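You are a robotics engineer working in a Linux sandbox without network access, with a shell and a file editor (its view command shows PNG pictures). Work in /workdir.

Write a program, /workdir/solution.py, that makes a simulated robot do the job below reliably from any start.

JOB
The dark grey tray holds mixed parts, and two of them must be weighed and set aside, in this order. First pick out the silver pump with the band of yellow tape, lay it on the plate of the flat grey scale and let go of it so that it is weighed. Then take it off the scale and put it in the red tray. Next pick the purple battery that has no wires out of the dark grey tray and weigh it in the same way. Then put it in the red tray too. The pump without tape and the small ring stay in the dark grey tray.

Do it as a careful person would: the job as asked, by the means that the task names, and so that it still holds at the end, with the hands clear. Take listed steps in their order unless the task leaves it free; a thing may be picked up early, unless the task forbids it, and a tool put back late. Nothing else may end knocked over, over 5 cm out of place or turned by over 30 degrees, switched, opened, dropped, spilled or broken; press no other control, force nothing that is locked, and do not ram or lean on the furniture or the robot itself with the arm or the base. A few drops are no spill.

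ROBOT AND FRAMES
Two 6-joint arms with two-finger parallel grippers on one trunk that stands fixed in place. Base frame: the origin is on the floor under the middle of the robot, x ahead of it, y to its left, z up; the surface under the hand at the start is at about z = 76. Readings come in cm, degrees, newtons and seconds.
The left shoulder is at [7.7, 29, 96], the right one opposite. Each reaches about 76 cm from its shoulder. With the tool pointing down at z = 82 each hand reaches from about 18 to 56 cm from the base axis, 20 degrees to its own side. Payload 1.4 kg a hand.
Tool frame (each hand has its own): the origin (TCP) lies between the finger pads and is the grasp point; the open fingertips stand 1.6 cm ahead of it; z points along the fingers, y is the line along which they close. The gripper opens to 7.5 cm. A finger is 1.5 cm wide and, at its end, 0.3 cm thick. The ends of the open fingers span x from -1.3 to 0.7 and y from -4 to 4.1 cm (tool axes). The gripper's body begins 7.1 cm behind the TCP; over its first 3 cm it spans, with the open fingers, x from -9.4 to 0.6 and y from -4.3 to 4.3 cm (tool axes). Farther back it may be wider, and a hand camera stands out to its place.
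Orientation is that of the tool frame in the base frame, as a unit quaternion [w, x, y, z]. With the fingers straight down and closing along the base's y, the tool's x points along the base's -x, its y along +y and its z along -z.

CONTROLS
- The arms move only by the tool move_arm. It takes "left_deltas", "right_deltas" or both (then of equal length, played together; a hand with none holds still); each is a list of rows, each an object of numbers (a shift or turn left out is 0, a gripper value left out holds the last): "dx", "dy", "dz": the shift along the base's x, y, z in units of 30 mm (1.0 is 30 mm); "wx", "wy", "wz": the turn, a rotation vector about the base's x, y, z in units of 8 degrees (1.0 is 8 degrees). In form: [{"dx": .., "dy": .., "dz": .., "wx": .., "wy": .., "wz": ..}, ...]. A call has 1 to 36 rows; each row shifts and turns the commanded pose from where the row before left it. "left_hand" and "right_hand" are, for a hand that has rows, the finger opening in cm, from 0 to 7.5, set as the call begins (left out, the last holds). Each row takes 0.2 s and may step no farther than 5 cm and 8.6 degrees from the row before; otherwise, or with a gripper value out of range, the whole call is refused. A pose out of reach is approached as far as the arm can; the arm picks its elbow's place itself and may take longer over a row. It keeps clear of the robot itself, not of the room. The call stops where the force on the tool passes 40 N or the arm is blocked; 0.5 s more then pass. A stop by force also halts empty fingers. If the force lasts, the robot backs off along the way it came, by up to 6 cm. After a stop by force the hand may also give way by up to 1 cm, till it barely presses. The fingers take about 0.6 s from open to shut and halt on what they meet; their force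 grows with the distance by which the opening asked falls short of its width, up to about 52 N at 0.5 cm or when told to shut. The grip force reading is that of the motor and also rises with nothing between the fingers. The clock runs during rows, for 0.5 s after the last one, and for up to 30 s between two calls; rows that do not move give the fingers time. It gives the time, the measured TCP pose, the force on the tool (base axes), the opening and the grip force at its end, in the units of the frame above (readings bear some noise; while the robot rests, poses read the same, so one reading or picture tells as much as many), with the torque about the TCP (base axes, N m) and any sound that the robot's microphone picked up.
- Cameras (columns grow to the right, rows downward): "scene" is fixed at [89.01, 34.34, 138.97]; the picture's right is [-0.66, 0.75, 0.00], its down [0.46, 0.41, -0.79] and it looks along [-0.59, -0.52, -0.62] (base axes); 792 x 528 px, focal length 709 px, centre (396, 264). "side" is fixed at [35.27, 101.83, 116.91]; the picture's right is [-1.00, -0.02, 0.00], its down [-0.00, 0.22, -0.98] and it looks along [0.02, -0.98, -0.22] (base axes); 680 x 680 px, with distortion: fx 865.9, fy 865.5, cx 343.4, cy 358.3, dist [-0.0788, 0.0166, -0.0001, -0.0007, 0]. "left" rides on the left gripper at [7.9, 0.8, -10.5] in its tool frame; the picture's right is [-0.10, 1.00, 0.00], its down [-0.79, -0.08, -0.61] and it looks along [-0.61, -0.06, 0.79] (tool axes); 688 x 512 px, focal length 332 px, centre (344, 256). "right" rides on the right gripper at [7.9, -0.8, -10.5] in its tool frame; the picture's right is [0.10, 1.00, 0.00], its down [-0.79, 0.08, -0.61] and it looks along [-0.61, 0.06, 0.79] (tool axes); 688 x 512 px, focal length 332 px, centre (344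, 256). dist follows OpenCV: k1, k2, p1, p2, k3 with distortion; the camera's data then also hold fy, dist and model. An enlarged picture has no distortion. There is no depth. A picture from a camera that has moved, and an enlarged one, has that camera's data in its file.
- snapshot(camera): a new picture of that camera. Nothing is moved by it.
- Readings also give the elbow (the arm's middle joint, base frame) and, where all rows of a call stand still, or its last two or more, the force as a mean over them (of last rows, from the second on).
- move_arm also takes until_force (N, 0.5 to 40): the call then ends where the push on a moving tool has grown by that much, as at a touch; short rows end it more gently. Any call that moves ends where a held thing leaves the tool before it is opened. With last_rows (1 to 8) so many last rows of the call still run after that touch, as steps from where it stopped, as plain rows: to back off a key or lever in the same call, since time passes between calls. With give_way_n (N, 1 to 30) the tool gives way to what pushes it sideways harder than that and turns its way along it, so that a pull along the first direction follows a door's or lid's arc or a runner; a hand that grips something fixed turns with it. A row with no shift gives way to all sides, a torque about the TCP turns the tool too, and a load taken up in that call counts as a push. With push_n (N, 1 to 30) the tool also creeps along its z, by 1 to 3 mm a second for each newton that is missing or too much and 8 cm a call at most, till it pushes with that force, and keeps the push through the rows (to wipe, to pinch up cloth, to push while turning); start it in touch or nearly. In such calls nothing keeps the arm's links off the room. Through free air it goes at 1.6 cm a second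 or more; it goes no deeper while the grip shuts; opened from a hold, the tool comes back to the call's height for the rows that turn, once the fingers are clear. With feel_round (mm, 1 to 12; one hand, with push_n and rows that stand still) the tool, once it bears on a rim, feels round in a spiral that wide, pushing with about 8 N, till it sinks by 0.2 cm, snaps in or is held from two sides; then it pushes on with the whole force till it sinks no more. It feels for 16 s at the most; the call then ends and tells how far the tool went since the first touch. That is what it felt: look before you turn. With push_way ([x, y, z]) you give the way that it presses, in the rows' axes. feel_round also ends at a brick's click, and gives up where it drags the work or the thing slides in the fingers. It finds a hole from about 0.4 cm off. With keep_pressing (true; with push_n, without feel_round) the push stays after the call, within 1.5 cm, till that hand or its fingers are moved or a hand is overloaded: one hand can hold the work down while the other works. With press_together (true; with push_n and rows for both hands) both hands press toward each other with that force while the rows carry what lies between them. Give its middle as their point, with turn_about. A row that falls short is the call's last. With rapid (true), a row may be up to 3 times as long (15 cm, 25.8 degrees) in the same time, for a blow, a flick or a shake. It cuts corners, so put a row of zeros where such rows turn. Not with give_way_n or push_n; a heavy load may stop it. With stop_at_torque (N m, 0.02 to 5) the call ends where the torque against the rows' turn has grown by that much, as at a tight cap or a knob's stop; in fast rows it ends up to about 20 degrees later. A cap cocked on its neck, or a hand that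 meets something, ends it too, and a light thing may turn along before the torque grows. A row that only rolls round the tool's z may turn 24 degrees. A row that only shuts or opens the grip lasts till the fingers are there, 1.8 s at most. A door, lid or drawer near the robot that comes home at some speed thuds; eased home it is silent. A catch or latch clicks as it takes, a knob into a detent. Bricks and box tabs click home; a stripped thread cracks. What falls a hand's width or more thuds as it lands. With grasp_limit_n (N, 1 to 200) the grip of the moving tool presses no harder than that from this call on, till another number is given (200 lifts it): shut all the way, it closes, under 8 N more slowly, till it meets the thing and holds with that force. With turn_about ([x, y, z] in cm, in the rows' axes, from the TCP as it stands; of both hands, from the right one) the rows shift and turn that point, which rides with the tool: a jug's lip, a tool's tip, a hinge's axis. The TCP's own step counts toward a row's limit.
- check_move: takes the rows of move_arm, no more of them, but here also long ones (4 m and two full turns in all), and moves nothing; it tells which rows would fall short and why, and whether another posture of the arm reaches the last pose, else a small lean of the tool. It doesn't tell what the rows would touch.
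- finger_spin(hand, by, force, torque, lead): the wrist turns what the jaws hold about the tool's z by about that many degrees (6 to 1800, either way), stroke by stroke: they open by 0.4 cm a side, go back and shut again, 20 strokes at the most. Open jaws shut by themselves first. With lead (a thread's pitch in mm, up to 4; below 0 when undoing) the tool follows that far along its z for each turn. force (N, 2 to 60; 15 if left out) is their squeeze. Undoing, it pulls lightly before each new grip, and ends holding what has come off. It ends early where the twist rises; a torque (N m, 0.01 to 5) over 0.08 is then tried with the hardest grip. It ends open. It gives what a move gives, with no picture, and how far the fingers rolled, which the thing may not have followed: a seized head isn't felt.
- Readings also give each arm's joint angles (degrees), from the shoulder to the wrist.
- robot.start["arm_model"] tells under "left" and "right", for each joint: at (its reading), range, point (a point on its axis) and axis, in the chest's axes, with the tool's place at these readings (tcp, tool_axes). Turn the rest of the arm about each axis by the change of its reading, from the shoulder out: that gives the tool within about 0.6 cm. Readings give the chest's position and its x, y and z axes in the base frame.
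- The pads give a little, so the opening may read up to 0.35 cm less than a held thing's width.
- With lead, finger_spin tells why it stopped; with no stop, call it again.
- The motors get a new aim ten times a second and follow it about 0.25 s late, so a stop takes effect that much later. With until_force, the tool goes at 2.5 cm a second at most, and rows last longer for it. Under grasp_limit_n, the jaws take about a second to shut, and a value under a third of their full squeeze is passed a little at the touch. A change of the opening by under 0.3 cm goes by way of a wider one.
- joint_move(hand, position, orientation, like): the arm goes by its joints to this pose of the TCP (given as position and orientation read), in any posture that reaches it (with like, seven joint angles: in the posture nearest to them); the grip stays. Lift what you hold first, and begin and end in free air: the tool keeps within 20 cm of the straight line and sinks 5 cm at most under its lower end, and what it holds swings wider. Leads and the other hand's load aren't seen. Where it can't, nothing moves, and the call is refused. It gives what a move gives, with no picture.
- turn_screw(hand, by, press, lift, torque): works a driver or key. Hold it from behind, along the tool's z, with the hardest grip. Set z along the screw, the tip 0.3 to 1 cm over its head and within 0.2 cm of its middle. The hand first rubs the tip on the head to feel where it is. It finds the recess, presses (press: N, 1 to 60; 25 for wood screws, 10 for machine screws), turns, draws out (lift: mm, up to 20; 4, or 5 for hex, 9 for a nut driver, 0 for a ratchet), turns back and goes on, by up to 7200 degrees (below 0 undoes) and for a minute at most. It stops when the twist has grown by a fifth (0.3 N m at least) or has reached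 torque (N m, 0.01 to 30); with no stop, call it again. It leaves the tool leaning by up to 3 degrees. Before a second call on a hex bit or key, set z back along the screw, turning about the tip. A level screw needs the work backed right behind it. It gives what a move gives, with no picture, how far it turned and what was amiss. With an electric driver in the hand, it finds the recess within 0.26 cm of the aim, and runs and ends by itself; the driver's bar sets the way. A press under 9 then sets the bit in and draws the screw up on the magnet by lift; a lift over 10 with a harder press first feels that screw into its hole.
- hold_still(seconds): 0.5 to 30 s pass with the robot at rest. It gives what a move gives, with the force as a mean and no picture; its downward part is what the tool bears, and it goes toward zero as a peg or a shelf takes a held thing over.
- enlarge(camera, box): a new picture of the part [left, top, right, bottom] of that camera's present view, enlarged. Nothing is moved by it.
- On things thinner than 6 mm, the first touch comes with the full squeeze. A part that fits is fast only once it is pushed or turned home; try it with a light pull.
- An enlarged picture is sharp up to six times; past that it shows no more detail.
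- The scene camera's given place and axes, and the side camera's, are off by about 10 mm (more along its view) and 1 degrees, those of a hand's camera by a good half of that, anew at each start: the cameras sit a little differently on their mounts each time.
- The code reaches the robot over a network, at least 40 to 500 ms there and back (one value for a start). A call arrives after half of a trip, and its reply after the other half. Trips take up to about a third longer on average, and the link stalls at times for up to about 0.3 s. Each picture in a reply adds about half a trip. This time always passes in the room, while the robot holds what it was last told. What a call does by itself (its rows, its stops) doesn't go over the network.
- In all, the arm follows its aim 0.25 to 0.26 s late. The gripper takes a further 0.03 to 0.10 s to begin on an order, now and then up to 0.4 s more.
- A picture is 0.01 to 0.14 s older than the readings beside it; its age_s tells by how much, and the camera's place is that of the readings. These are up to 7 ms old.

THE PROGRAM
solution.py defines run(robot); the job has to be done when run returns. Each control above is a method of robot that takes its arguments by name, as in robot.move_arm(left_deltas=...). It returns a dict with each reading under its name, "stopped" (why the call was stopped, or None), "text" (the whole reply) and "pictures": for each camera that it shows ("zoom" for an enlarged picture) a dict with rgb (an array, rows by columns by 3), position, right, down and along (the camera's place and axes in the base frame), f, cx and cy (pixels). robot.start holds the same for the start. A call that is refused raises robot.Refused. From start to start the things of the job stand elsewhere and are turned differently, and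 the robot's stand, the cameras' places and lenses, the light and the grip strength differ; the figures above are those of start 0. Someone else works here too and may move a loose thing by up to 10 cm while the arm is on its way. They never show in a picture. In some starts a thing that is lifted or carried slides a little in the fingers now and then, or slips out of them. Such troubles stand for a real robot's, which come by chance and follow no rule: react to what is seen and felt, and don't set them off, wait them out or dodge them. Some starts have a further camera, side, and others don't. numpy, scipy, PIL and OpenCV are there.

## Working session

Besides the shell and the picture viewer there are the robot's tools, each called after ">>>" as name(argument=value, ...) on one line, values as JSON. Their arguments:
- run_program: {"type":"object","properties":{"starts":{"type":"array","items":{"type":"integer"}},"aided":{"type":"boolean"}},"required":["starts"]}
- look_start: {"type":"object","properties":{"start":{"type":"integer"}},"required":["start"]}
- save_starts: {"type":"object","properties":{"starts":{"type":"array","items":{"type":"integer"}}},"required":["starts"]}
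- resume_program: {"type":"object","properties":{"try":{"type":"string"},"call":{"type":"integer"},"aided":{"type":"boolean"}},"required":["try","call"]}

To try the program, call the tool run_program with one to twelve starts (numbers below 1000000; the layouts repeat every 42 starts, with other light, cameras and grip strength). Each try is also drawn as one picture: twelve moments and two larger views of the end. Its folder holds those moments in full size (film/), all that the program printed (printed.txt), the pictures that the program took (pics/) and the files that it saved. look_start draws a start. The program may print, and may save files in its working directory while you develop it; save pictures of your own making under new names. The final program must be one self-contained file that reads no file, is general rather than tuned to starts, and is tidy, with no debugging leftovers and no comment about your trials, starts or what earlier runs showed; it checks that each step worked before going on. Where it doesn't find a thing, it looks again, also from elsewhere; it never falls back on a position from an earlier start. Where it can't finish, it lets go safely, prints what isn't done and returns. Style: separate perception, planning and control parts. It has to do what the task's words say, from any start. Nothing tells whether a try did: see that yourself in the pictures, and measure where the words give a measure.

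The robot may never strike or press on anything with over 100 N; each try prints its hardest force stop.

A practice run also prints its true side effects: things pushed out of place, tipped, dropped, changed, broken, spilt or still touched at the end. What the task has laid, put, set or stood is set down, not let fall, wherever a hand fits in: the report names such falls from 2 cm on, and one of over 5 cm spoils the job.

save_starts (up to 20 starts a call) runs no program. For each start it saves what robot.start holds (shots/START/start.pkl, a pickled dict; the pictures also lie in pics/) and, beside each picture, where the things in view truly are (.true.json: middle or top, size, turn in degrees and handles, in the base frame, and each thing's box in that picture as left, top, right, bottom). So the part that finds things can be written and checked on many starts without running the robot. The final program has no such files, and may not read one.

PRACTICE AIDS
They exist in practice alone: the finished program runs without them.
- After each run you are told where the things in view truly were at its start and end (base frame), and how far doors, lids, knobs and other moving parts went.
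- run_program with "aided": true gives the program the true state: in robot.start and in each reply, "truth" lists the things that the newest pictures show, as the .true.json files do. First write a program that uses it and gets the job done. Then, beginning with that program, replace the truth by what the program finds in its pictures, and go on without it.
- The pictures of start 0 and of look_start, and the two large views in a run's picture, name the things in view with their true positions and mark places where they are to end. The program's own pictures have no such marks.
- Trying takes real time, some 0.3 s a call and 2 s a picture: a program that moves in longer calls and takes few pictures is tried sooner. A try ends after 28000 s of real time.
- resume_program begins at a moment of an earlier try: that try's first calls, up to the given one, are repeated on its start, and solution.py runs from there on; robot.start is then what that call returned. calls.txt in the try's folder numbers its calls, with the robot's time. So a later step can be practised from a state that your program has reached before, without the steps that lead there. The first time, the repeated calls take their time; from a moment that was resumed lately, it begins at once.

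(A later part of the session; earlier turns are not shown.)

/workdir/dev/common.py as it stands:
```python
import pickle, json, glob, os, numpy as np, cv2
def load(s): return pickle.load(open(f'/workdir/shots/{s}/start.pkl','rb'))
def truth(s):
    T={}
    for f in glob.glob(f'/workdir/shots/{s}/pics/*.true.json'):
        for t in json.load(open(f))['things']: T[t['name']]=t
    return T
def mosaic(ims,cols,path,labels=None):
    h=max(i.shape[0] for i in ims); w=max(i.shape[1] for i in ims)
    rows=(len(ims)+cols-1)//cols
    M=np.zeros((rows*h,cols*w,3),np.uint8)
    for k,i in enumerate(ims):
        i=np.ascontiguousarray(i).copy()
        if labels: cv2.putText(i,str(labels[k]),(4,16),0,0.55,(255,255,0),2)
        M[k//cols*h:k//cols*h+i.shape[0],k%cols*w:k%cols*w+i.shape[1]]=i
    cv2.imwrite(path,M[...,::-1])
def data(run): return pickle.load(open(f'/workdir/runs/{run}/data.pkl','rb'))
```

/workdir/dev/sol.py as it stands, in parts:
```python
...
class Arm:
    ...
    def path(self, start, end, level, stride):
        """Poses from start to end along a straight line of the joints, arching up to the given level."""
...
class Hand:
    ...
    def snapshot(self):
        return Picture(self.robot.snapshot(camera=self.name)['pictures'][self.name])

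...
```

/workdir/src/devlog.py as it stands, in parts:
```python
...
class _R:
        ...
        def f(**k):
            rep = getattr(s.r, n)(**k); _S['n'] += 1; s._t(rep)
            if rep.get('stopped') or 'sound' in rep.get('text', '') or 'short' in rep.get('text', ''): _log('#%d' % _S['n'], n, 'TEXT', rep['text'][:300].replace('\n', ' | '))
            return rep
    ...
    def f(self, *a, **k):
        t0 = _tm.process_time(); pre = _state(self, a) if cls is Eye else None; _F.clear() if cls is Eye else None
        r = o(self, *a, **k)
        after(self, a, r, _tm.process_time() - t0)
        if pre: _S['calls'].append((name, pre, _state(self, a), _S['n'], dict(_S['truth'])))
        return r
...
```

>>> run_program(starts=[0,1,2,3,7,10], aided=true)

```text
start 0: the program ran to its end; ended at 288 s after 202 calls; force stops 0; side effects: none; picture: runs/007_start0/film.png
truly, at the start (base frame, cm): yellow-taped pump middle [45.0, 9.5, 77.5], turned -4.0 degrees; bench scale pan top [54.8, -5.0, 77.8], turned -90.0 degrees; reject tray middle [53.4, -25.7, 78.0], turned 158.0 degrees; bare battery cell middle [50.4, 11.9, 77.0], turned -89.0 degrees; bare pump middle [44.4, 14.6, 77.5], turned 0.0 degrees; bench scale tare button middle [44.4, -10.5, 77.9], slid to -0.0 (shut 0.0, open 0.2); pump tray middle [45.0, 12.0, 78.0], turned -90.0 degrees; spare bottle collar middle [50.6, 16.1, 77.1], turned -90.0 degrees; bench scale middle [53.0, -5.0, 76.9], turned -90.0 degrees; charger power switch middle [57.6, 25.0, 80.5], turned to 0.0 degrees (shut 0.0, open 90.0); charger contact slide middle [64.0, 33.6, 81.4], slid to 1.6 (shut 0.0, open 1.6)
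truly, at the end (base frame, cm): yellow-taped pump middle [54.2, -25.1, 77.5], turned 62.0 degrees; bench scale pan top [54.8, -5.0, 77.8], turned -90.0 degrees; reject tray middle [53.4, -25.9, 78.0], turned 159.0 degrees; bare battery cell middle [54.5, -28.8, 77.0], turned 67.0 degrees; tester vent valve middle [57.6, 46.3, 80.9], turned to 0.0 degrees (shut 0.0, open 90.0); tester run button middle [57.6, 51.7, 80.2], slid to -0.0 (shut 0.0, open 0.3); bare pump middle [44.0, 14.6, 77.5], turned 0.0 degrees; charger power switch middle [57.6, 25.0, 80.5], turned to 0.0 degrees (shut 0.0, open 90.0); bench scale tare button middle [44.4, -10.5, 77.9], slid to -0.0 (shut 0.0, open 0.2); pump tray middle [45.0, 12.0, 78.0], turned -90.0 degrees; spare bottle collar middle [50.6, 16.1, 77.1], turned -90.0 degrees; charger contact slide middle [64.0, 33.6, 81.4], slid to 1.6 (shut 0.0, open 1.6)
truly, parts that move: bench scale tare button slides from 0 (shut) to 2 (open) mm: -0 at the start, -0 to -0 on the way, -0 at the end; charger power switch turns from 0 (shut) to 90 (open) degrees: 0 at the start, 0 to 0 on the way, 0 at the end; charger contact slide slides from 0 (shut) to 16 (open) mm: 16 at the start, 16 to 16 on the way, 16 at the end; tester vent valve turns from 0 (shut) to 90 (open) degrees: 0 at the start, 0 to 0 on the way, 0 at the end; tester run button slides from 0 (shut) to 3 (open) mm: -0 at the start, -0 to -0 on the way, -0 at the end; red stop button slides from 0 (shut) to 3 (open) mm: -0 at the start, -0 to -0 on the way, -0 at the end; green start button slides from 0 (shut) to 3 (open) mm: -0 at the start, -0 to -0 on the way, -0 at the end; counter zero button slides from 0 (shut) to 3 (open) mm: -0 at the start, -0 to -0 on the way,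 -0 at the end
Trying anew with the taped pump: it is not where it was
Trying anew with the taped pump: stopped in row 9 (right hand): the held thing left the tool; the commanded pose is now the measured one

start 1: the program ran to its end; ended at 245 s after 158 calls; force stops 0; side effects: pump was pushed out of place; picture: runs/007_start1/film.png
truly, at the start (base frame, cm): yellow-taped pump middle [45.0, 4.5, 77.5], turned -4.0 degrees; bench scale pan top [54.8, -10.0, 77.8], turned -90.0 degrees; reject tray middle [50.3, -40.9, 78.0], turned 50.0 degrees; bare battery cell middle [50.4, 6.9, 77.0], turned -89.0 degrees; bench scale tare button middle [44.4, -15.5, 77.9], slid to -0.0 (shut 0.0, open 0.2); tester vent valve middle [57.6, 41.3, 80.9], turned to 0.0 degrees (shut 0.0, open 90.0); tester run button middle [57.6, 46.7, 80.2], slid to -0.0 (shut 0.0, open 0.3); bench scale middle [53.0, -10.0, 76.9], turned -90.0 degrees; pump tray middle [45.0, 7.0, 78.0], turned -90.0 degrees; bare pump middle [44.4, 9.6, 77.5], turned 0.0 degrees; charger power switch middle [57.6, 20.0, 80.5], turned to 0.0 degrees (shut 0.0, open 90.0); charger contact slide middle [64.0, 28.6, 81.4], slid to 1.6 (shut 0.0, open 1.6); spare bottle collar middle [50.6, 11.1, 77.1], turned -90.0 degrees
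truly, at the end (base frame, cm): yellow-taped pump middle [48.2, -43.8, 77.5], turned -40.0 degrees; bench scale pan top [54.8, -10.0, 77.8], turned -90.0 degrees; reject tray middle [50.3, -40.9, 78.0], turned 50.0 degrees; bare battery cell middle [54.2, -40.8, 77.0], turned 155.0 degrees; tester vent valve middle [57.6, 41.3, 80.9], turned to 0.0 degrees (shut 0.0, open 90.0); tester run button middle [57.6, 46.7, 80.2], slid to -0.0 (shut 0.0, open 0.3); bench scale tare button middle [44.4, -15.5, 77.9], slid to -0.0 (shut 0.0, open 0.2); charger power switch middle [57.6, 20.0, 80.5], turned to 0.0 degrees (shut 0.0, open 90.0); charger contact slide middle [64.0, 28.6, 81.4], slid to 1.6 (shut 0.0, open 1.6); bare pump middle [44.1, 7.3, 77.5], turned 0.0 degrees; spare bottle collar middle [50.6, 11.1, 77.1], turned -90.0 degrees; pump tray middle [45.0, 7.0, 78.0], turned -90.0 degrees
truly, parts that move: bench scale tare button slides from 0 (shut) to 2 (open) mm: -0 at the start, -0 to -0 on the way, -0 at the end; tester vent valve turns from 0 (shut) to 90 (open) degrees: 0 at the start, 0 to 0 on the way, 0 at the end; tester run button slides from 0 (shut) to 3 (open) mm: -0 at the start, -0 to -0 on the way, -0 at the end; charger power switch turns from 0 (shut) to 90 (open) degrees: 0 at the start, 0 to 0 on the way, 0 at the end; charger contact slide slides from 0 (shut) to 16 (open) mm: 16 at the start, 16 to 16 on the way, 16 at the end; counter zero button slides from 0 (shut) to 3 (open) mm: -0 at the start, -0 to -0 on the way, -0 at the end; red stop button slides from 0 (shut) to 3 (open) mm: -0 at the start, -0 to -0 on the way, -0 at the end; tester clamp slide slides from 0 (shut) to 20 (open) mm: 20 at the start, 20 to 20 on the way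, 20 at the end

start 2: the program ran to its end; ended at 264 s after 175 calls; force stops 0; side effects: none; picture: runs/007_start2/film.png
truly, at the start (base frame, cm): yellow-taped pump middle [40.0, 14.5, 77.5], turned -4.0 degrees; bench scale pan top [49.8, 0.0, 77.8], turned -90.0 degrees; reject tray middle [28.1, -16.5, 78.0], turned 1.0 degrees; bare battery cell middle [45.4, 16.9, 77.0], turned -89.0 degrees; bare pump middle [39.4, 19.6, 77.5], turned 0.0 degrees; pump tray middle [40.0, 17.0, 78.0], turned -90.0 degrees; bench scale tare button middle [39.4, -5.5, 77.9], slid to -0.0 (shut 0.0, open 0.2); spare bottle collar middle [45.6, 21.1, 77.1], turned -90.0 degrees; bench scale middle [48.0, 0.0, 76.9], turned -90.0 degrees; charger power switch middle [52.6, 30.0, 80.5], turned to 0.0 degrees (shut 0.0, open 90.0); charger contact slide middle [59.0, 38.6, 81.4], slid to 1.6 (shut 0.0, open 1.6); black cell lead middle [64.2, 10.6, 76.3]; red cell lead middle [65.6, 14.2, 76.4]; laid-out set's battery cell middle [64.9, 6.5, 76.7], turned 90.0 degrees; laid-out set's intake weight middle [64.9, -10.7, 76.7], turned 90.0 degrees
truly, at the end (base frame, cm): yellow-taped pump middle [24.6, -17.0, 77.5], turned -89.0 degrees; bench scale pan top [49.8, 0.0, 77.8], turned -90.0 degrees; reject tray middle [28.1, -16.5, 78.0], turned 1.0 degrees; bare battery cell middle [30.8, -15.5, 77.0], turned -73.0 degrees; bare pump middle [39.2, 19.6, 77.5], turned 0.0 degrees; charger power switch middle [52.6, 30.0, 80.5], turned to 0.0 degrees (shut 0.0, open 90.0); spare bottle collar middle [45.6, 21.1, 77.1], turned -90.0 degrees; pump tray middle [40.0, 17.0, 78.0], turned -90.0 degrees; bench scale tare button middle [39.4, -5.5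, 77.9], slid to -0.0 (shut 0.0, open 0.2); lowest housing shell middle [58.8, -58.9, 76.9], turned -130.0 degrees
truly, parts that move: bench scale tare button slides from 0 (shut) to 2 (open) mm: -0 at the start, -0 to -0 on the way, -0 at the end; charger power switch turns from 0 (shut) to 90 (open) degrees: 0 at the start, 0 to 0 on the way, 0 at the end; charger contact slide slides from 0 (shut) to 16 (open) mm: 16 at the start, 16 to 16 on the way, 16 at the end; tester vent valve turns from 0 (shut) to 90 (open) degrees: 0 at the start, 0 to 0 on the way, 0 at the end; tester run button slides from 0 (shut) to 3 (open) mm: -0 at the start, -0 to -0 on the way, -0 at the end; tester clamp slide slides from 0 (shut) to 20 (open) mm: 20 at the start, 20 to 20 on the way, 20 at the end

start 3: the program ran to its end; ended at 250 s after 171 calls; force stops 0; side effects: none; picture: runs/007_start3/film.png
truly, at the start (base frame, cm): yellow-taped pump middle [50.0, 9.5, 77.5], turned -4.0 degrees; bench scale pan top [59.8, -5.0, 77.8], turned -90.0 degrees; reject tray middle [49.5, -29.4, 78.0], turned 154.0 degrees; bare battery cell middle [55.4, 11.9, 77.0], turned -89.0 degrees; bench scale tare button middle [49.4, -10.5, 77.9], slid to -0.0 (shut 0.0, open 0.2); bench scale middle [58.0, -5.0, 76.9], turned -90.0 degrees; pump tray middle [50.0, 12.0, 78.0], turned -90.0 degrees; tester vent valve middle [62.6, 46.3, 80.9], turned to 0.0 degrees (shut 0.0, open 90.0); bare pump middle [49.4, 14.6, 77.5], turned 0.0 degrees; tester run button middle [62.6, 51.7, 80.2], slid to -0.0 (shut 0.0, open 0.3); charger power switch middle [62.6, 25.0, 80.5], turned to 0.0 degrees (shut 0.0, open 90.0)
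truly, at the end (base frame, cm): yellow-taped pump middle [48.6, -28.3, 77.5], turned 62.0 degrees; bench scale pan top [59.8, -5.0, 77.8], turned -90.0 degrees; reject tray middle [49.5, -29.4, 78.0], turned 154.0 degrees; bare battery cell middle [49.9, -32.5, 77.0], turned 63.0 degrees; bare pump middle [48.9, 14.6, 77.5], turned 0.0 degrees; tester vent valve middle [62.6, 46.3, 80.9], turned to 0.0 degrees (shut 0.0, open 90.0); tester run button middle [62.6, 51.7, 80.2], slid to -0.0 (shut 0.0, open 0.3); pump tray middle [50.0, 12.0, 78.0], turned -90.0 degrees; bench scale tare button middle [49.4, -10.5, 77.9], slid to -0.0 (shut 0.0, open 0.2); charger power switch middle [62.6, 25.0, 80.5], turned to 0.0 degrees (shut 0.0, open 90.0); charger contact slide middle [69.0, 33.6, 81.4], slid to 1.6 (shut 0.0, open 1.6)
truly, parts that move: bench scale tare button slides from 0 (shut) to 2 (open) mm: -0 at the start, -0 to -0 on the way, -0 at the end; tester vent valve turns from 0 (shut) to 90 (open) degrees: 0 at the start, 0 to 0 on the way, 0 at the end; tester run button slides from 0 (shut) to 3 (open) mm: -0 at the start, -0 to -0 on the way, -0 at the end; charger power switch turns from 0 (shut) to 90 (open) degrees: 0 at the start, 0 to 0 on the way, 0 at the end; charger contact slide slides from 0 (shut) to 16 (open) mm: 16 at the start, 16 to 16 on the way, 16 at the end; counter zero button slides from 0 (shut) to 3 (open) mm: -0 at the start, -0 to -0 on the way, -0 at the end
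Trying anew with the taped pump: it is not where it was

start 7: the program ran to its end; ended at 103 s after 55 calls; force stops 0; side effects: none; picture: runs/007_start7/film.png
truly, at the start (base frame, cm): yellow-taped pump middle [28.6, 35.0, 77.5], turned 41.0 degrees; bench scale pan top [45.8, 31.7, 77.8], turned -45.0 degrees; reject tray middle [41.6, 2.2, 78.0], turned -178.0 degrees; bare battery cell middle [30.8, 40.5, 77.0], turned -44.0 degrees; bare pump middle [24.6, 38.2, 77.5], turned 45.0 degrees; pump tray middle [26.9, 36.8, 78.0], turned -45.0 degrees; spare bottle collar middle [27.9, 43.6, 77.1], turned -45.0 degrees; bench scale tare button middle [42.4, 20.4, 77.9], slid to -0.0 (shut 0.0, open 0.2); bench scale middle [44.5, 30.4, 76.9], turned -45.0 degrees; charger power switch middle [26.6, 54.9, 80.5], turned to 0.0 degrees (shut 0.0, open 90.0); black cell lead middle [48.5, 49.4, 76.3]; laid-out set's battery cell middle [51.9, 46.9, 76.7], turned 135.0 degrees; red cell lead middle [46.9, 52.9, 76.4]; charger contact slide middle [25.0, 65.5, 81.4], slid to 1.6 (shut 0.0, open 1.6); black motor lead middle [47.4, 55.7, 76.9]; laid-out set's pump middle [53.7, 50.9, 77.2], turned -45.0 degrees
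truly, at the end (base frame, cm): yellow-taped pump middle [28.6, 35.0, 77.5], turned 41.0 degrees; bench scale pan top [45.8, 31.7, 77.8], turned -45.0 degrees; reject tray middle [41.6, 2.2, 78.0], turned -178.0 degrees; bare battery cell middle [30.8, 40.5, 77.0], turned -44.0 degrees; spare bottle collar middle [27.9, 43.6, 77.1], turned -45.0 degrees; bare pump middle [24.6, 38.2, 77.5], turned 45.0 degrees; pump tray middle [26.9, 36.8, 78.0], turned -45.0 degrees; charger power switch middle [26.6, 54.9, 80.5], turned to 0.0 degrees (shut 0.0, open 90.0); bench scale middle [44.5, 30.4, 76.9], turned -45.0 degrees; charger contact slide middle [25.0, 65.5, 81.4], slid to 1.6 (shut 0.0, open 1.6); red cell lead middle [46.9, 52.9, 76.4]; black cell lead middle [48.5, 49.4, 76.3]; bench scale tare button middle [42.4, 20.4, 77.9], slid to -0.0 (shut 0.0, open 0.2); laid-out set's battery cell middle [51.9, 46.9, 76.7], turned 135.0 degrees; laid-out set's switch panel middle [44.9, 59.0, 76.4], turned 45.0 degrees; laid-out set's pump middle [53.7, 50.9, 77.2], turned -45.0 degrees
truly, parts that move: bench scale tare button slides from 0 (shut) to 2 (open) mm: -0 at the start, -0 to -0 on the way, -0 at the end; charger power switch turns from 0 (shut) to 90 (open) degrees: 0 at the start, 0 to 0 on the way, 0 at the end; charger contact slide slides from 0 (shut) to 16 (open) mm: 16 at the start, 16 to 16 on the way, 16 at the end
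Stopping: the dark grey tray was not found
Not done: laying the taped pump on the scale.
Not done: laying the taped pump on the red tray.
Not done: laying the bare battery on the scale.
Not done: laying the bare battery on the red tray.

start 10: the program ran to its end; ended at 283 s after 216 calls; force stops 0; side effects: none; picture: runs/007_start10/film.png
truly, at the start (base frame, cm): yellow-taped pump middle [45.0, 4.5, 77.5], turned -4.0 degrees; bench scale pan top [54.8, -10.0, 77.8], turned -90.0 degrees; reject tray middle [37.7, -35.3, 78.0], turned -121.0 degrees; bare battery cell middle [50.4, 6.9, 77.0], turned -89.0 degrees; bench scale tare button middle [44.4, -15.5, 77.9], slid to -0.0 (shut 0.0, open 0.2); tester vent valve middle [57.6, 41.3, 80.9], turned to 0.0 degrees (shut 0.0, open 90.0); tester run button middle [57.6, 46.7, 80.2], slid to -0.0 (shut 0.0, open 0.3); bench scale middle [53.0, -10.0, 76.9], turned -90.0 degrees; pump tray middle [45.0, 7.0, 78.0], turned -90.0 degrees; bare pump middle [44.4, 9.6, 77.5], turned 0.0 degrees; charger power switch middle [57.6, 20.0, 80.5], turned to 0.0 degrees (shut 0.0, open 90.0); charger contact slide middle [64.0, 28.6, 81.4], slid to 1.6 (shut 0.0, open 1.6); spare bottle collar middle [50.6, 11.1, 77.1], turned -90.0 degrees
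truly, at the end (base frame, cm): yellow-taped pump middle [37.4, -36.6, 77.5], turned -32.0 degrees; bench scale pan top [54.8, -10.0, 77.8], turned -90.0 degrees; reject tray middle [37.7, -35.3, 78.0], turned -121.0 degrees; bare battery cell middle [40.9, -34.7, 77.0], turned 149.0 degrees; tester vent valve middle [57.6, 41.3, 80.9], turned to 0.0 degrees (shut 0.0, open 90.0); tester run button middle [57.6, 46.7, 80.2], slid to -0.0 (shut 0.0, open 0.3); bench scale tare button middle [44.4, -15.5, 77.9], slid to -0.0 (shut 0.0, open 0.2); bare pump middle [44.1, 9.5, 77.5], turned -1.0 degrees; charger power switch middle [57.6, 20.0, 80.5], turned to 0.0 degrees (shut 0.0, open 90.0); charger contact slide middle [64.0, 28.6, 81.4], slid to 1.6 (shut 0.0, open 1.6); spare bottle collar middle [50.6, 11.1, 77.1], turned -90.0 degrees; pump tray middle [45.0, 7.0, 78.0], turned -90.0 degrees; bench scale middle [53.0, -10.0, 76.9], turned -90.0 degrees
truly, parts that move: bench scale tare button slides from 0 (shut) to 2 (open) mm: -0 at the start, -0 to -0 on the way, -0 at the end; tester vent valve turns from 0 (shut) to 90 (open) degrees: 0 at the start, 0 to 0 on the way, 0 at the end; tester run button slides from 0 (shut) to 3 (open) mm: -0 at the start, -0 to -0 on the way, -0 at the end; charger power switch turns from 0 (shut) to 90 (open) degrees: 0 at the start, 0 to 0 on the way, 0 at the end; charger contact slide slides from 0 (shut) to 16 (open) mm: 16 at the start, 16 to 16 on the way, 16 at the end; tester clamp slide slides from 0 (shut) to 20 (open) mm: 20 at the start, 20 to 20 on the way, 20 at the end
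Trying anew with the bare battery: it is not where it was
Stopping: the red tray was not found
Not done: laying the bare battery on the red tray.
```

```bash
cd /workdir/runs; for s in 1 3; do echo == $s; awk '/deliver bare battery scale/{f=1} f' 007_start$s/log.txt | grep -v "look_at\|> find\| track pic" | cut -c1-190 | sed -n '4,32p' | grep -v "> nudge"; done; echo; for s in 0 1 2 3 10; do echo == $s; grep -A9 "> touch_down.* 3$" 007_start$s/log.txt >/dev/null; awk '/> touch_down.* 3$/{f=1;printf "lay: "} f&&/WATCH/{sub(/.*WATCH/,""); gsub(/[()\047]/,""); if(n%4<2) printf "%s", ""; a[++k]=$0} /> locate/{if(f){for(i=1;i<=k;i++)printf "%s |", (d<2?substr(a[i],1,index(a[i],"bare")?index(a[i],"bare")-1:99):substr(a[i],index(a[i],"bare"))); print ""; k=0; f=0; d++}}' 007_start$s/log.txt | sed 's/yellow, //g; s/bare b, //g'; done
```

```text
== 1
 140.1 #87 r 8 [27.22 -41.09 97.94 yaw-0.2 roll-0.3 pitch0.1] lag [ 0.22 -0.09 -0.06 -0.29 -0.07 -0.22] w7.50 g0 F [-0.  1.  1.]
 143.9 #88 l 14 [42.87 7.15 87.93 yaw-31.3 roll0.2 pitch10.0] lag [-0.23  0.22  0.14  0.17 -0.11 -0.21] w7.50 g0 F [-5.  4. -1.]
 143.9   detect pic31 dark grey tray True 91/92/89 49/72/59 (45.06 7.77 76.00 y-0.1 p0.0) TRUE (45.00 7.00 76.00 y0.0 p0.0) err [-0.16 -0.01  0.02 -1.23 -4.69  0.11] 1.0s
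 143.9   detect_part pic31 bare battery 80/94/100 50/73/100 82/95/100 58/74/55 72/67/57 79/67/52 ('dark grey tray', '(5.43 -0.04 1.02 y91.4 p-0.0)', 'TRUE (5.40 -0.10 1.00 y-89.0 p0.0)') ('b
 143.9 > pick bare battery scale
 143.9   clutter 682
 143.9 PLAN grasp bare battery -> scale ('right', '[-1.07 0.49 1.14 yaw-0.0 roll-15.0 pitch25.0]', 'open 2.59', array([ 40.16,  59.57,  63.33,  30.03,  79.5 , -52.  ])) 0.7s
 143.9 > park
 150.5 #90 l 14 [27.17 40.93 97.88 yaw0.1 roll-0.1 pitch0.3] lag [ 0.17 -0.07 -0.12 -0.08 -0.33  0.11] w7.50 g0 F [ 0. -1.  0.]
 155.3 #91 r 19 [48.09 6.30 85.60 yaw90.8 roll-14.8 pitch24.7] lag [-0.01 -0.29  0.23 -0.3   0.23 -0.6 ] w2.60 g0 F [-5. -4.  0.]
 155.3   track_part pic32 True 96/97/100 (5.41 -0.20 1.02 y91.4 p0.0) TRUE (5.40 -0.10 1.00 y-89.0 p0.0)
 158.1 #93 r 4 [48.77 5.68 83.02 yaw92.3 roll-15.6 pitch25.1] lag [ 0.11  0.11  0.39 -0.15 -0.33 -0.26] w2.60 g0 F [-1. -1.  0.]
 158.1   track_part pic33 True 95/96/100 (5.42 -0.22 1.02 y91.3 p0.1) TRUE (5.40 -0.10 1.00 y-89.0 p0.0)
 160.9 #95 r 4 [49.39 5.20 80.30 yaw91.7 roll-15.0 pitch25.1] lag [ 0.07  0.06  0.69 -0.16 -0.39 -0.39] w2.60 g0 F [-2. -1.  2.]
 160.9   track_part pic34 True 89/93/98 (5.42 -0.23 1.02 y91.1 p0.1) TRUE (5.40 -0.10 1.00 y-89.0 p0.0)
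 160.9 > touch_down [49.92 5.27 78.16 yaw91.6 roll-15.0 pitch25.1] 2
 163.7 #97 r 3 [49.84 5.21 78.34 yaw91.8 roll-15.2 pitch25.3] lag [-0.08 -0.01  1.12  0.05 -0.55 -0.21] w2.60 g0 F [-7. -4.  2.]
 164.8 #98 r 1 [49.98 5.32 78.35 yaw91.7 roll-15.2 pitch25.5] lag [-0.04  0.1   1.48  0.21 -0.54 -0.19] w2.60 g0 F [-6. -4.  3.]
 164.8    WATCH ('yellow', [48.9, -43.0, 77.5], -40.0) ('bare b', [50.4, 6.9, 77.0], -89.0)
 167.6 #100 r 5 [50.04 5.40 78.17 yaw91.7 roll-15.0 pitch25.4] lag [ 0.02  0.18  1.3   0.2  -0.36 -0.24] w1.27 g31 F [-6. -4.  3.]
 167.6    WATCH ('yellow', [48.9, -43.0, 77.5], -40.0) ('bare b', [50.3, 6.9, 77.0], -89.0)
 170.2 #102 r 6 [48.18 4.99 82.79 yaw92.1 roll-13.9 pitch24.7] lag [-0.   -0.18 -0.93 -0.54  0.72 -0.  ] w1.27 g31 F [ 2.  1. -2.]
 170.2    WATCH ('yellow', [48.9, -43.0, 77.5], -40.0) ('bare b', [48.6, 6.4, 81.4], -89.0)
 170.2   held_part pic35 0/0/0 None
 172.3 #105 r 1 [47.86 4.92 83.56 yaw92.2 roll-13.7 pitch24.6] lag [-0.09 -0.24 -1.11 -0.71  0.87  0.01] w1.27 g31 F [-0. -1. -3.]
 172.3 > lay bare battery scale
== 3
 134.8 #90 r 9 [27.31 -41.09 97.93 yaw0.0 roll-0.3 pitch0.3] lag [ 0.31 -0.09 -0.07 -0.28 -0.28  0.04] w7.49 g0 F [ 3. -0.  1.]
 138.1 #91 l 12 [47.20 13.98 89.48 yaw-21.9 roll-0.0 pitch10.1] lag [-0.2   0.12  0.32 -0.03 -0.07 -0.22] w7.53 g0 F [-7.  2. -1.]
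 138.1   detect pic32 dark grey tray True 99/95/96 51/78/78 (49.34 11.84 76.00 y0.8 p0.0) TRUE (50.00 12.00 76.00 y0.0 p0.0) err [-0.75  0.05 -0.05 -0.24  0.68 -0.26] 1.1s
 138.1   detect_part pic32 bare battery 82/99/100 34/74/100 82/99/100 70/95/100 55/66/100 62/94/100 ('dark grey tray', '(5.44 -0.06 1.02 y91.2 p-0.0)', 'TRUE (5.40 -0.10 1.00 y-89.0 p0.0)') 
 138.1 > pick bare battery scale
 138.1   clutter 543
 138.1 PLAN grasp bare battery -> scale ('left', '[0.20 0.48 1.13 yaw180.0 roll15.0 pitch30.0]', 'open 2.59', array([ 17.2 ,  46.97,  88.02,  20.8 ,  66.49, -69.77])) 0.8s
 144.2 #93 l 11 [52.36 11.98 84.84 yaw-87.8 roll14.4 pitch29.5] lag [-0.01  0.   -0.51  0.44  0.61  0.33] w2.54 g0 F [ 5. -2. -0.]
 144.2   track_part pic33 True 88/97/100 (5.41 -0.04 1.02 y91.3 p-0.0) TRUE (5.40 -0.10 1.00 y-89.0 p0.0)
 146.7 #95 l 3 [53.00 11.97 83.71 yaw-87.9 roll15.7 pitch30.1] lag [-0.02 -0.03  0.36  0.41 -0.1   0.33] w2.54 g0 F [-3.  1.  1.]
 146.7   track_part pic34 True 89/98/100 (5.41 -0.03 1.02 y91.2 p-0.1) TRUE (5.40 -0.10 1.00 y-89.0 p0.0)
 148.8 #97 l 1 [53.01 11.98 83.76 yaw-88.1 roll15.6 pitch30.4] lag [ 0.23 -0.06  0.36  0.11 -0.75  0.17] w2.54 g0 F [ 1. -0.  1.]
 148.8   track_part pic35 True 80/97/100 (5.41 -0.03 1.02 y91.3 p-0.1) TRUE (5.40 -0.10 1.00 y-89.0 p0.0)
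 150.9 #99 l 1 [52.72 12.05 83.61 yaw-88.1 roll15.1 pitch30.1] lag [ 0.19 -0.02  0.21  0.1  -0.86 -0.04] w2.54 g0 F [-2. -0. -1.]
 150.9   track_part pic36 True 82/97/100 (5.41 -0.03 1.02 y91.2 p-0.1) TRUE (5.40 -0.10 1.00 y-89.0 p0.0)
 153.8 #101 l 4 [53.34 12.11 79.99 yaw-88.1 roll14.1 pitch29.9] lag [-0.23  0.05  0.21  0.33  0.01 -0.11] w2.54 g0 F [-4. -0.  2.]
 153.8   track_part pic37 True 93/100/80 (5.40 0.01 1.02 y91.5 p-0.1) TRUE (5.40 -0.10 1.00 y-89.0 p0.0)
 156.1 #103 l 1 [53.91 12.02 80.15 yaw-87.6 roll15.1 pitch30.1] lag [-0.06  0.01  0.31  0.33 -0.12  0.06] w2.54 g0 F [-5. -0.  1.]
 156.1   track_part pic38 True 100/100/82 (5.40 0.01 1.02 y91.5 p-0.1) TRUE (5.40 -0.10 1.00 y-89.0 p0.0)
 158.2 #105 l 1 [53.93 12.03 80.12 yaw-87.6 roll15.2 pitch30.2] lag [ 0.15 -0.    0.31  0.24 -0.37  0.17] w2.54 g0 F [-4.  1.  1.]
 158.2   track_part pic39 True 98/98/82 (5.41 0.01 1.02 y91.6 p-0.1) TRUE (5.40 -0.10 1.00 y-89.0 p0.0)
 160.3 #107 l 1 [53.81 11.99 80.04 yaw-87.7 roll15.2 pitch30.1] lag [ 0.23 -0.05  0.24  0.2  -0.53  0.15] w2.54 g0 F [ 2. -1. -0.]

== 0
lay:  [55.3, -2.6, 79.2], 1.0  | [55.3, -2.7, 79.0], 1.0  | [55.3, -2.7, 79.0], 1.0  | [55.3, -2.7, 79.0], 1.0  |
lay:  [53.2, -24.5, 77.8], 69.0  | [53.4, -24.7, 77.5], 68.0  | [53.4, -24.7, 77.5], 68.0  | [53.4, -24.7, 77.5], 66.0  |
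lay: [54.4, -2.6, 79.6], 18.0 |[54.6, -2.4, 78.5], 18.0 |[54.6, -2.4, 78.5], 18.0 |[54.6, -2.4, 78.5], 18.0 |
lay: [54.9, -28.9, 77.1], 69.0 |[55.0, -29.0, 77.0], 69.0 |[55.0, -29.0, 77.0], 69.0 |[54.5, -28.8, 77.0], 67.0 |
== 1
lay:  [54.8, -9.9, 79.1], 45.0  | [54.8, -9.9, 79.0], 45.0  | [54.8, -9.9, 79.0], 45.0  | [54.8, -9.9, 79.0], 45.0  |
lay:  [49.7, -42.0, 77.5], -41.0  | [49.5, -42.3, 77.5], -41.0  | [49.0, -42.9, 77.5], -40.0  | [48.9, -43.0, 77.5], -40.0  |
lay: [53.8, -10.0, 78.5], -120.0 |[53.7, -9.9, 78.5], -120.0 |[53.7, -9.9, 78.5], -120.0 |[53.7, -9.9, 78.5], -120.0 |
lay: [54.2, -40.8, 77.0], 155.0 |[54.2, -40.8, 77.0], 155.0 |[54.2, -40.8, 77.0], 155.0 |[54.2, -40.8, 77.0], 155.0 |
== 2
lay:  [49.9, -0.3, 79.1], -45.0  | [50.0, -0.2, 79.0], -46.0  | [50.0, -0.2, 79.0], -46.0  | [50.0, -0.2, 79.0], -46.0  |
lay:  [27.0, -16.9, 77.5], -89.0  | [27.0, -16.9, 77.5], -89.0  | [25.8, -17.0, 77.5], -89.0  | [25.8, -17.0, 77.5], -89.0  |
lay: [48.9, 1.0, 78.6], -45.0 |[49.0, 1.1, 78.5], -45.0 |[49.0, 1.1, 78.5], -45.0 |[49.0, 1.1, 78.5], -45.0 |
lay: [30.8, -15.5, 77.0], -74.0 |[30.8, -15.5, 77.0], -73.0 |[30.8, -15.5, 77.0], -73.0 |[30.8, -15.5, 77.0], -73.0 |
== 3
lay:  [60.6, -6.5, 79.3], 30.0  | [60.4, -6.4, 79.0], 30.0  | [61.4, -8.1, 79.0], 29.0  | [61.3, -8.2, 79.0], 27.0  |
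lay:  [48.7, -28.3, 77.5], 64.0  | [48.7, -28.3, 77.5], 64.0  | [48.7, -28.3, 77.5], 64.0  | [48.7, -28.3, 77.5], 64.0  |
lay: [58.5, -3.8, 79.1], 19.0 |[58.5, -3.8, 78.5], 19.0 |[58.5, -3.8, 78.5], 19.0 |[58.5, -3.8, 78.5], 19.0 |
lay: [50.5, -32.8, 77.1], 63.0 |[50.6, -32.8, 77.0], 63.0 |[50.6, -32.8, 77.0], 63.0 |[49.9, -32.5, 77.0], 63.0 |
== 10
lay:  [55.6, -11.3, 79.5], 30.0  | [55.5, -11.2, 79.0], 29.0  | [55.9, -12.0, 79.0], 29.0  | [57.0, -13.8, 79.0], 29.0  |
lay:  [37.5, -36.5, 77.5], -31.0  | [37.4, -36.6, 77.5], -32.0  | [37.4, -36.6, 77.5], -32.0  | [37.4, -36.6, 77.5], -32.0  |
lay: [54.0, -11.0, 78.5], -135.0 |[53.9, -10.9, 78.5], -135.0 |[53.9, -10.9, 78.5], -135.0 |[53.9, -10.9, 78.5], -135.0 |
lay: [40.9, -34.7, 77.0], 149.0 |[40.9, -34.7, 77.0], 149.0 |[40.9, -34.7, 77.0], 149.0 |[40.9, -34.7, 77.0], 149.0 |
```

```bash
cd /workdir/runs; grep -v "look_at\|> find\| track pic\|> nudge" 007_start10/log.txt | awk '/> lay taped pump scale/{f=1} f' | head -28 | cut -c1-175; cd ..; cat > solution.py <<'EOF'
import numpy as np
def run(robot):
    h='right' if robot.start['right_gripper_width']<4 else 'left'
    def show(tag,r=None):
        s=robot.snapshot(camera=h)
        t=[x for x in s['truth'] if x['name']=='yellow-taped pump'][0]
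        print(tag,r and r['t'],t['centre'],t['yaw'],t['tilt'],r and (r[h+'_position'],r[h+'_gripper_width']))
    show('start',robot.start)
    for w,n in ((2.9,4),(5.4,7)):
        r=robot.move_arm(**{h+'_deltas':[{}],h+'_hand':w,'grasp_limit_n':35}); show(w,r)
        for k in range(n): show('',robot.hold_still(seconds=.5))
EOF
```

```text
  66.0 > lay taped pump scale
  66.0 PLAN laying scale ('(0.60 -2.40 3.00 y30.0 p0.0)', '[53.98 -12.20 80.03 yaw29.7 roll0.0 pitch26.5]', array([19.69, 47.53, 80.33, 26.02, 85.55, -8.96])) 0.5s
  69.3 #41 r 10 [53.73 -12.37 83.33 yaw29.6 roll0.2 pitch25.0] lag [-0.24 -0.17 -0.9  -0.59  1.38 -0.04] w2.31 g31 F [ 6.  2. -2.]
  69.3   held_part pic18 88/93/63 (0.13 0.01 -0.19 y0.0 p-3.9)
  71.4 #44 r 2 [53.75 -12.16 82.13 yaw29.9 roll0.2 pitch29.9] lag [-0.41 -0.18 -1.01 -0.74  1.84 -0.09] w2.31 g31 F [ 4.  2. -2.]
  71.4   held_part pic21 89/93/62 (0.06 0.00 -0.03 y0.1 p0.0)
  71.4 > touch_down [53.89 -12.20 80.27 yaw29.9 roll0.1 pitch30.3] 3
  74.1 #47 r 3 [54.38 -11.85 81.54 yaw30.0 roll-0.2 pitch32.3] lag [ 0.08  0.17  0.52  0.04 -0.01  0.03] w2.31 g31 F [ 0. -1.  1.]
  75.0 #48 r 1 [54.26 -11.97 81.01 yaw30.0 roll-0.1 pitch32.1] lag [-0.04  0.05  0.34 -0.02  0.2   0.05] w2.31 g31 F [-0.  0.  0.]
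  76.0 #49 r 1 [54.27 -11.94 80.67 yaw30.0 roll-0.1 pitch32.1] lag [-0.03  0.08  0.35 -0.02  0.2   0.05] w2.31 g32 F [-0. -0.  1.]
  76.9 #50 r 1 [54.31 -11.93 80.49 yaw30.1 roll-0.1 pitch32.4] lag [0.01 0.09 0.52 0.14 0.01 0.06] w2.31 g32 F [2. 2. 4.]
  76.9    WATCH ('yellow', [55.6, -11.3, 79.5], 30.0) ('bare b', [50.4, 6.9, 77.0], -89.0)
  78.8 #52 r 5 [54.42 -11.91 80.50 yaw30.0 roll-0.3 pitch32.7] lag [ 0.12  0.11  0.53  0.13 -0.36  0.04] w2.92 g0 F [-0.  0.  1.]
  78.8    WATCH ('yellow', [55.5, -11.2, 79.0], 29.0) ('bare b', [50.4, 6.9, 77.0], -89.0)
  80.8 #54 r 5 [54.41 -11.92 80.48 yaw30.0 roll-0.3 pitch32.7] lag [ 0.11  0.1   0.51  0.13 -0.36  0.04] w5.45 g0 F [-1.  0.  0.]
  80.8    WATCH ('yellow', [55.9, -12.0, 79.0], 29.0) ('bare b', [50.4, 6.9, 77.0], -89.0)
  82.9 #56 r 6 [54.05 -12.02 85.49 yaw30.0 roll0.1 pitch31.3] lag [-0.24 -0.03 -1.01 -0.23  1.01  0.05] w5.45 g0 F [ 2.  1. -3.]
  82.9    WATCH ('yellow', [57.0, -13.8, 79.0], 29.0) ('bare b', [50.4, 6.9, 77.0], -89.0)
  86.0 > locate taped pump
  87.6 #59 r 4 [46.41 -13.27 93.10 yaw23.6 roll0.2 pitch14.0] lag [ 0.    0.01 -0.8  -0.18  1.05  0.48] w7.50 g0 F [ 0. -0. -3.]
  87.6   detect pic22 scale True 99/96/85 79/84/47 (52.73 -9.88 76.00 y0.7 p0.0) TRUE (53.00 -10.00 76.00 y0.0 p0.0) err [-0.23 -0.03 -0.06  0.11  0.08  0.48] 0.9s
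  87.6   detect_part pic22 taped pump 85/86/100 50/86/100 85/87/100 ('scale', '(2.81 -4.50 3.00 y28.6 p0.0)', 'TRUE (2.87 -4.43 3.00 y29.0 p0.0)') 0.4s
  87.6 > deliver taped pump red tray
  87.6 > pick taped pump red tray
  87.6   clutter 0
  87.6 PLAN grasp taped pump -> red tray ('right', '[-0.19 0.00 0.51 yaw-0.0 roll0.0 pitch20.0]', 'open 3.90', array([ 17.12,  55.31,  65.5 ,  39.57,  85.86, -11.46])) 0.2s
  90.8 #61 r 4 [55.21 -14.33 85.73 yaw29.0 roll-0.1 pitch19.9] lag [-0.22  0.11  0.31 -0.11  0.08 -0.29] w3.90 g0 F [-6. -1. -1.]
  90.8   track_part pic23 True 76/87/100 (2.78 -4.50 3.00 y28.6 p0.1) TRUE (2.87 -4.43 3.00 y29.0 p0.0)
```

>>> resume_program(try="007_start10", call=50, aided=true)

```text
start 10: the program ran to its end; ended at 92 s after 27 calls; force stops 0; side effects: none; picture: runs/008_start10/film.png
truly, at the start (base frame, cm): yellow-taped pump middle [45.0, 4.5, 77.5], turned -4.0 degrees; bench scale pan top [54.8, -10.0, 77.8], turned -90.0 degrees; reject tray middle [37.7, -35.3, 78.0], turned -121.0 degrees; bare battery cell middle [50.4, 6.9, 77.0], turned -89.0 degrees; bench scale tare button middle [44.4, -15.5, 77.9], slid to -0.0 (shut 0.0, open 0.2); tester vent valve middle [57.6, 41.3, 80.9], turned to 0.0 degrees (shut 0.0, open 90.0); tester run button middle [57.6, 46.7, 80.2], slid to -0.0 (shut 0.0, open 0.3); bench scale middle [53.0, -10.0, 76.9], turned -90.0 degrees; pump tray middle [45.0, 7.0, 78.0], turned -90.0 degrees; bare pump middle [44.4, 9.6, 77.5], turned 0.0 degrees; charger power switch middle [57.6, 20.0, 80.5], turned to 0.0 degrees (shut 0.0, open 90.0); charger contact slide middle [64.0, 28.6, 81.4], slid to 1.6 (shut 0.0, open 1.6); spare bottle collar middle [50.6, 11.1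, 77.1], turned -90.0 degrees
truly, at the end (base frame, cm): yellow-taped pump middle [56.0, -12.4, 79.0], turned 29.0 degrees; bench scale pan top [54.8, -10.0, 77.8], turned -90.0 degrees; reject tray middle [37.7, -35.3, 78.0], turned -121.0 degrees; bare battery cell middle [50.4, 6.9, 77.0], turned -89.0 degrees; bench scale middle [53.0, -10.0, 76.9], turned -90.0 degrees; bench scale tare button middle [44.4, -15.5, 77.9], slid to -0.0 (shut 0.0, open 0.2); intake tube middle [70.7, -15.7, 76.8]; laid-out set's bottle collar middle [71.7, -10.9, 77.4], turned 143.0 degrees; laid-out set's battery cell middle [69.9, -3.5, 76.7], turned 90.0 degrees; laid-out set's intake weight middle [69.9, -20.8, 76.7], turned 90.0 degrees; feed tube middle [73.4, -7.4, 77.6]; black cell lead middle [69.2, 0.6, 76.3]; laid-out set's lamp plate middle [74.7, -16.2, 76.2], turned 0.0 degrees; pump tray middle [45.0, 7.0, 78.0], turned -90.0 degrees; laid-out set's pump middle [73.9, -2.0, 77.2], turned -90.0 degrees; red cell lead middle [70.6, 4.2, 76.4]
truly, parts that move: bench scale tare button slides from 0 (shut) to 2 (open) mm: -0 at the start, -0 to -0 on the way, -0 at the end; tester vent valve turns from 0 (shut) to 90 (open) degrees: 0 at the start, 0 to 0 on the way, 0 at the end; tester run button slides from 0 (shut) to 3 (open) mm: -0 at the start, -0 to -0 on the way, -0 at the end; charger power switch turns from 0 (shut) to 90 (open) degrees: 0 at the start, 0 to 0 on the way, 0 at the end; charger contact slide slides from 0 (shut) to 16 (open) mm: 16 at the start, 16 to 16 on the way, 16 at the end
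start 76.6 [55.5, -11.4, 79.7] 29.0 7 ([54.53, -12.04, 80.48], 2.32)
2.9 78.0 [55.4, -11.3, 79.0] 28.0 5 ([54.5, -12.01, 80.45], 2.94)
 79.1 [55.6, -11.6, 79.0] 28.0 9 ([54.51, -12.01, 80.44], 2.94)
 80.2 [55.6, -11.7, 79.0] 28.0 14 ([54.51, -12.01, 80.44], 2.94)
 81.4 [55.6, -11.7, 79.0] 28.0 14 ([54.51, -12.02, 80.44], 2.94)
 82.5 [55.5, -11.4, 79.0] 29.0 0 ([54.51, -12.02, 80.43], 2.94)
5.4 83.6 [55.3, -11.1, 79.0] 29.0 16 ([54.51, -12.01, 80.43], 5.4)
 84.7 [56.1, -12.6, 79.0] 29.0 65 ([54.51, -12.02, 80.43], 5.4)
 85.8 [56.1, -12.6, 79.0] 29.0 62 ([54.48, -12.03, 80.44], 5.4)
 87.0 [56.1, -12.6, 79.0] 29.0 61 ([54.48, -12.03, 80.44], 5.4)
 88.1 [56.1, -12.5, 79.0] 29.0 60 ([54.48, -12.03, 80.44], 5.4)
 89.3 [56.0, -12.4, 79.0] 29.0 51 ([54.48, -12.03, 80.44], 5.4)
 90.4 [56.1, -12.5, 79.0] 29.0 58 ([54.48, -12.03, 80.43], 5.4)
 91.6 [56.0, -12.3, 79.0] 29.0 49 ([54.48, -12.03, 80.43], 5.4)
```

```bash
cd /workdir; cat > solution.py <<'EOF'
import numpy as np
def run(robot):
    h='right' if robot.start['right_gripper_width']<4 else 'left'
    def show():
        s=robot.snapshot(camera=h)
        t=[x for x in s['truth'] if x['name']=='yellow-taped pump'][0]
        return '%s/%s'%(t['tilt'],round(t['centre'][1]+12,1))
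    def do(w,n,lim=35):
        r=robot.move_arm(**{h+'_deltas':[{}],h+'_hand':w,'grasp_limit_n':lim}); o=[show()]
        for k in range(n): robot.hold_still(seconds=.5); o.append(show())
        print(w,lim,r[h+'_gripper_width'],*o)
    do(2.9,12)
    for lim in (35,5,35,5):
        do(0,1,lim); do(2.9,4,lim); do(4.2,4,lim)
EOF
```

```text
(no output)
```

>>> resume_program(try="007_start10", call=50, aided=true)

```text
start 10: the program ran to its end; ended at 149 s after 122 calls; force stops 0; side effects: none; picture: runs/009_start10/film.png
truly, at the start (base frame, cm): yellow-taped pump middle [45.0, 4.5, 77.5], turned -4.0 degrees; bench scale pan top [54.8, -10.0, 77.8], turned -90.0 degrees; reject tray middle [37.7, -35.3, 78.0], turned -121.0 degrees; bare battery cell middle [50.4, 6.9, 77.0], turned -89.0 degrees; bench scale tare button middle [44.4, -15.5, 77.9], slid to -0.0 (shut 0.0, open 0.2); tester vent valve middle [57.6, 41.3, 80.9], turned to 0.0 degrees (shut 0.0, open 90.0); tester run button middle [57.6, 46.7, 80.2], slid to -0.0 (shut 0.0, open 0.3); bench scale middle [53.0, -10.0, 76.9], turned -90.0 degrees; pump tray middle [45.0, 7.0, 78.0], turned -90.0 degrees; bare pump middle [44.4, 9.6, 77.5], turned 0.0 degrees; charger power switch middle [57.6, 20.0, 80.5], turned to 0.0 degrees (shut 0.0, open 90.0); charger contact slide middle [64.0, 28.6, 81.4], slid to 1.6 (shut 0.0, open 1.6); spare bottle collar middle [50.6, 11.1, 77.1], turned -90.0 degrees
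truly, at the end (base frame, cm): yellow-taped pump middle [55.6, -11.5, 79.0], turned 29.0 degrees; bench scale pan top [54.8, -10.0, 77.8], turned -90.0 degrees; reject tray middle [37.7, -35.3, 78.0], turned -121.0 degrees; bare battery cell middle [50.4, 6.9, 77.0], turned -89.0 degrees; bench scale middle [53.0, -10.0, 76.9], turned -90.0 degrees; bench scale tare button middle [44.4, -15.5, 77.9], slid to -0.0 (shut 0.0, open 0.2); intake tube middle [70.7, -15.7, 76.8]; laid-out set's bottle collar middle [71.7, -10.9, 77.4], turned 143.0 degrees; laid-out set's battery cell middle [69.9, -3.5, 76.7], turned 90.0 degrees; laid-out set's intake weight middle [69.9, -20.8, 76.7], turned 90.0 degrees; feed tube middle [73.4, -7.4, 77.6]; black cell lead middle [69.2, 0.6, 76.3]; laid-out set's lamp plate middle [74.7, -16.2, 76.2], turned 0.0 degrees; pump tray middle [45.0, 7.0, 78.0], turned -90.0 degrees; laid-out set's pump middle [73.9, -2.0, 77.2], turned -90.0 degrees; red cell lead middle [70.6, 4.2, 76.4]
truly, parts that move: bench scale tare button slides from 0 (shut) to 2 (open) mm: -0 at the start, -0 to -0 on the way, -0 at the end; tester vent valve turns from 0 (shut) to 90 (open) degrees: 0 at the start, 0 to 0 on the way, 0 at the end; tester run button slides from 0 (shut) to 3 (open) mm: -0 at the start, -0 to -0 on the way, -0 at the end; charger power switch turns from 0 (shut) to 90 (open) degrees: 0 at the start, 0 to 0 on the way, 0 at the end; charger contact slide slides from 0 (shut) to 16 (open) mm: 16 at the start, 16 to 16 on the way, 16 at the end
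2.9 35 2.93 6/0.7 8/0.4 13/0.4 12/0.4 5/0.5 5/0.5 14/0.3 14/0.3 15/0.3 15/0.3 15/0.3 15/0.3 15/0.3
0 35 2.36 14/0.6 14/0.6
2.9 35 2.86 3/0.8 3/0.8 3/0.8 2/0.8 2/0.8
4.2 35 4.15 0/0.8 0/0.8 0/0.8 0/0.8 0/0.8
0 5 2.36 0/0.6 0/0.6
2.9 5 2.88 0/0.6 0/0.6 0/0.6 0/0.6 0/0.6
4.2 5 4.2 0/0.6 0/0.6 0/0.6 0/0.6 0/0.6
0 35 2.3 0/0.5 0/0.5
2.9 35 2.94 0/0.5 0/0.5 0/0.5 0/0.5 0/0.5
4.2 35 4.19 0/0.5 0/0.5 0/0.5 0/0.5 0/0.5
0 5 2.36 0/0.5 0/0.5
2.9 5 2.87 0/0.5 0/0.5 0/0.5 0/0.5 0/0.5
4.2 5 4.18 0/0.5 0/0.5 0/0.5 0/0.5 0/0.5
```

```bash
cd /workdir/runs; ls 007_start1/pics | head -5; ls 007_start1/pics | wc -l; grep -n "" 007_start1/calls.txt | sed -n '95,104p'; cd ../dev; python3 - <<'EOF'
from common import *
import glob
fs=sorted(glob.glob('/workdir/runs/007_start1/pics/*.png'))
sel=[f for f in fs if 96<=int(os.path.basename(f)[:3])<=104]
print([os.path.basename(f) for f in fs][40:60])
EOF
```

```text
000_left.json
000_left.png
000_right.json
000_right.png
000_scene.json
158
95:95 160.9 s move_arm
96:96 161.1 s snapshot
97:97 163.7 s move_arm
98:98 164.8 s move_arm
99:99 165.1 s snapshot
100:100 167.6 s move_arm
101:101 167.8 s snapshot
102:102 170.2 s move_arm
103:103 170.4 s snapshot
104:104 171.0 s snapshot
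['096_right.png', '098_right.png', '101_right.png', '103_right.png', '105_right.png', '109_left.png', '113_right.png', '115_right.png', '118_right.png', '121_right.png', '123_right.png', '126_right.png', '127_right.png', '130_right.png', '131_right.png', '133_right.png', '134_right.png', '138_right.png', '140_right.png', '142_right.png']
```

```bash
cd /workdir/dev; python3 - <<'EOF'
from common import *
import glob
def seq(run,lo,hi):
    return [f for f in sorted(glob.glob(f'/workdir/runs/{run}/pics/*.png')) if lo<=int(os.path.basename(f)[:3])<=hi]
fs=seq('007_start1',98,113)[:6]+seq('007_start3',110,125)[:6]
mosaic([cv2.imread(f)[...,::-1][:340,110:580] for f in fs],3,'/tmp/a.png',[f[14:25]+f[-14:] for f in fs])
EOF
awk '/deliver bare battery scale/{f=1} f' ../runs/007_start3/log.txt | grep -A9 -m1 "> touch_down" | cut -c1-170
```

```text
 160.3 > touch_down [54.24 12.02 78.15 yaw-87.8 roll15.0 pitch30.1] 2
 160.3 > nudge [54.30 12.02 77.90 yaw-87.8 roll15.0 pitch30.1]
 162.8 #109 l 3 [54.03 12.00 78.34 yaw-87.7 roll15.1 pitch30.1] lag [-0.04 -0.07  0.69  0.18 -0.65  0.27] w2.54 g0 F [-4. -0.  2.]
 163.8 #110 l 1 [54.08 11.99 78.31 yaw-87.6 roll15.2 pitch30.2] lag [-0.08 -0.08  1.01  0.07 -0.71  0.36] w2.54 g0 F [-7.  1.  3.]
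 163.8    WATCH ('yellow', [48.7, -28.3, 77.5], 64.0) ('bare b', [55.4, 11.9, 77.0], -89.0)
 166.6 #112 l 5 [54.39 11.90 78.27 yaw-87.9 roll15.4 pitch30.5] lag [ 0.23 -0.17  0.97 -0.21 -0.98 -0.03] w1.30 g32 F [-4.  1.  4.]
 166.6    WATCH ('yellow', [48.7, -28.3, 77.5], 64.0) ('bare b', [55.5, 11.8, 77.0], -89.0)
 169.0 #114 l 6 [52.55 12.20 83.05 yaw-88.0 roll14.1 pitch30.1] lag [ 0.15  0.19 -0.67  0.15  0.35 -0.09] w1.30 g31 F [ 4. -1. -1.]
 169.0    WATCH ('yellow', [48.7, -28.3, 77.5], 64.0) ('bare b', [53.7, 12.3, 81.7], -88.0)
 169.0   held_part pic41 100/77/43 (0.24 0.00 -0.13 y0.2 p0.6)
```

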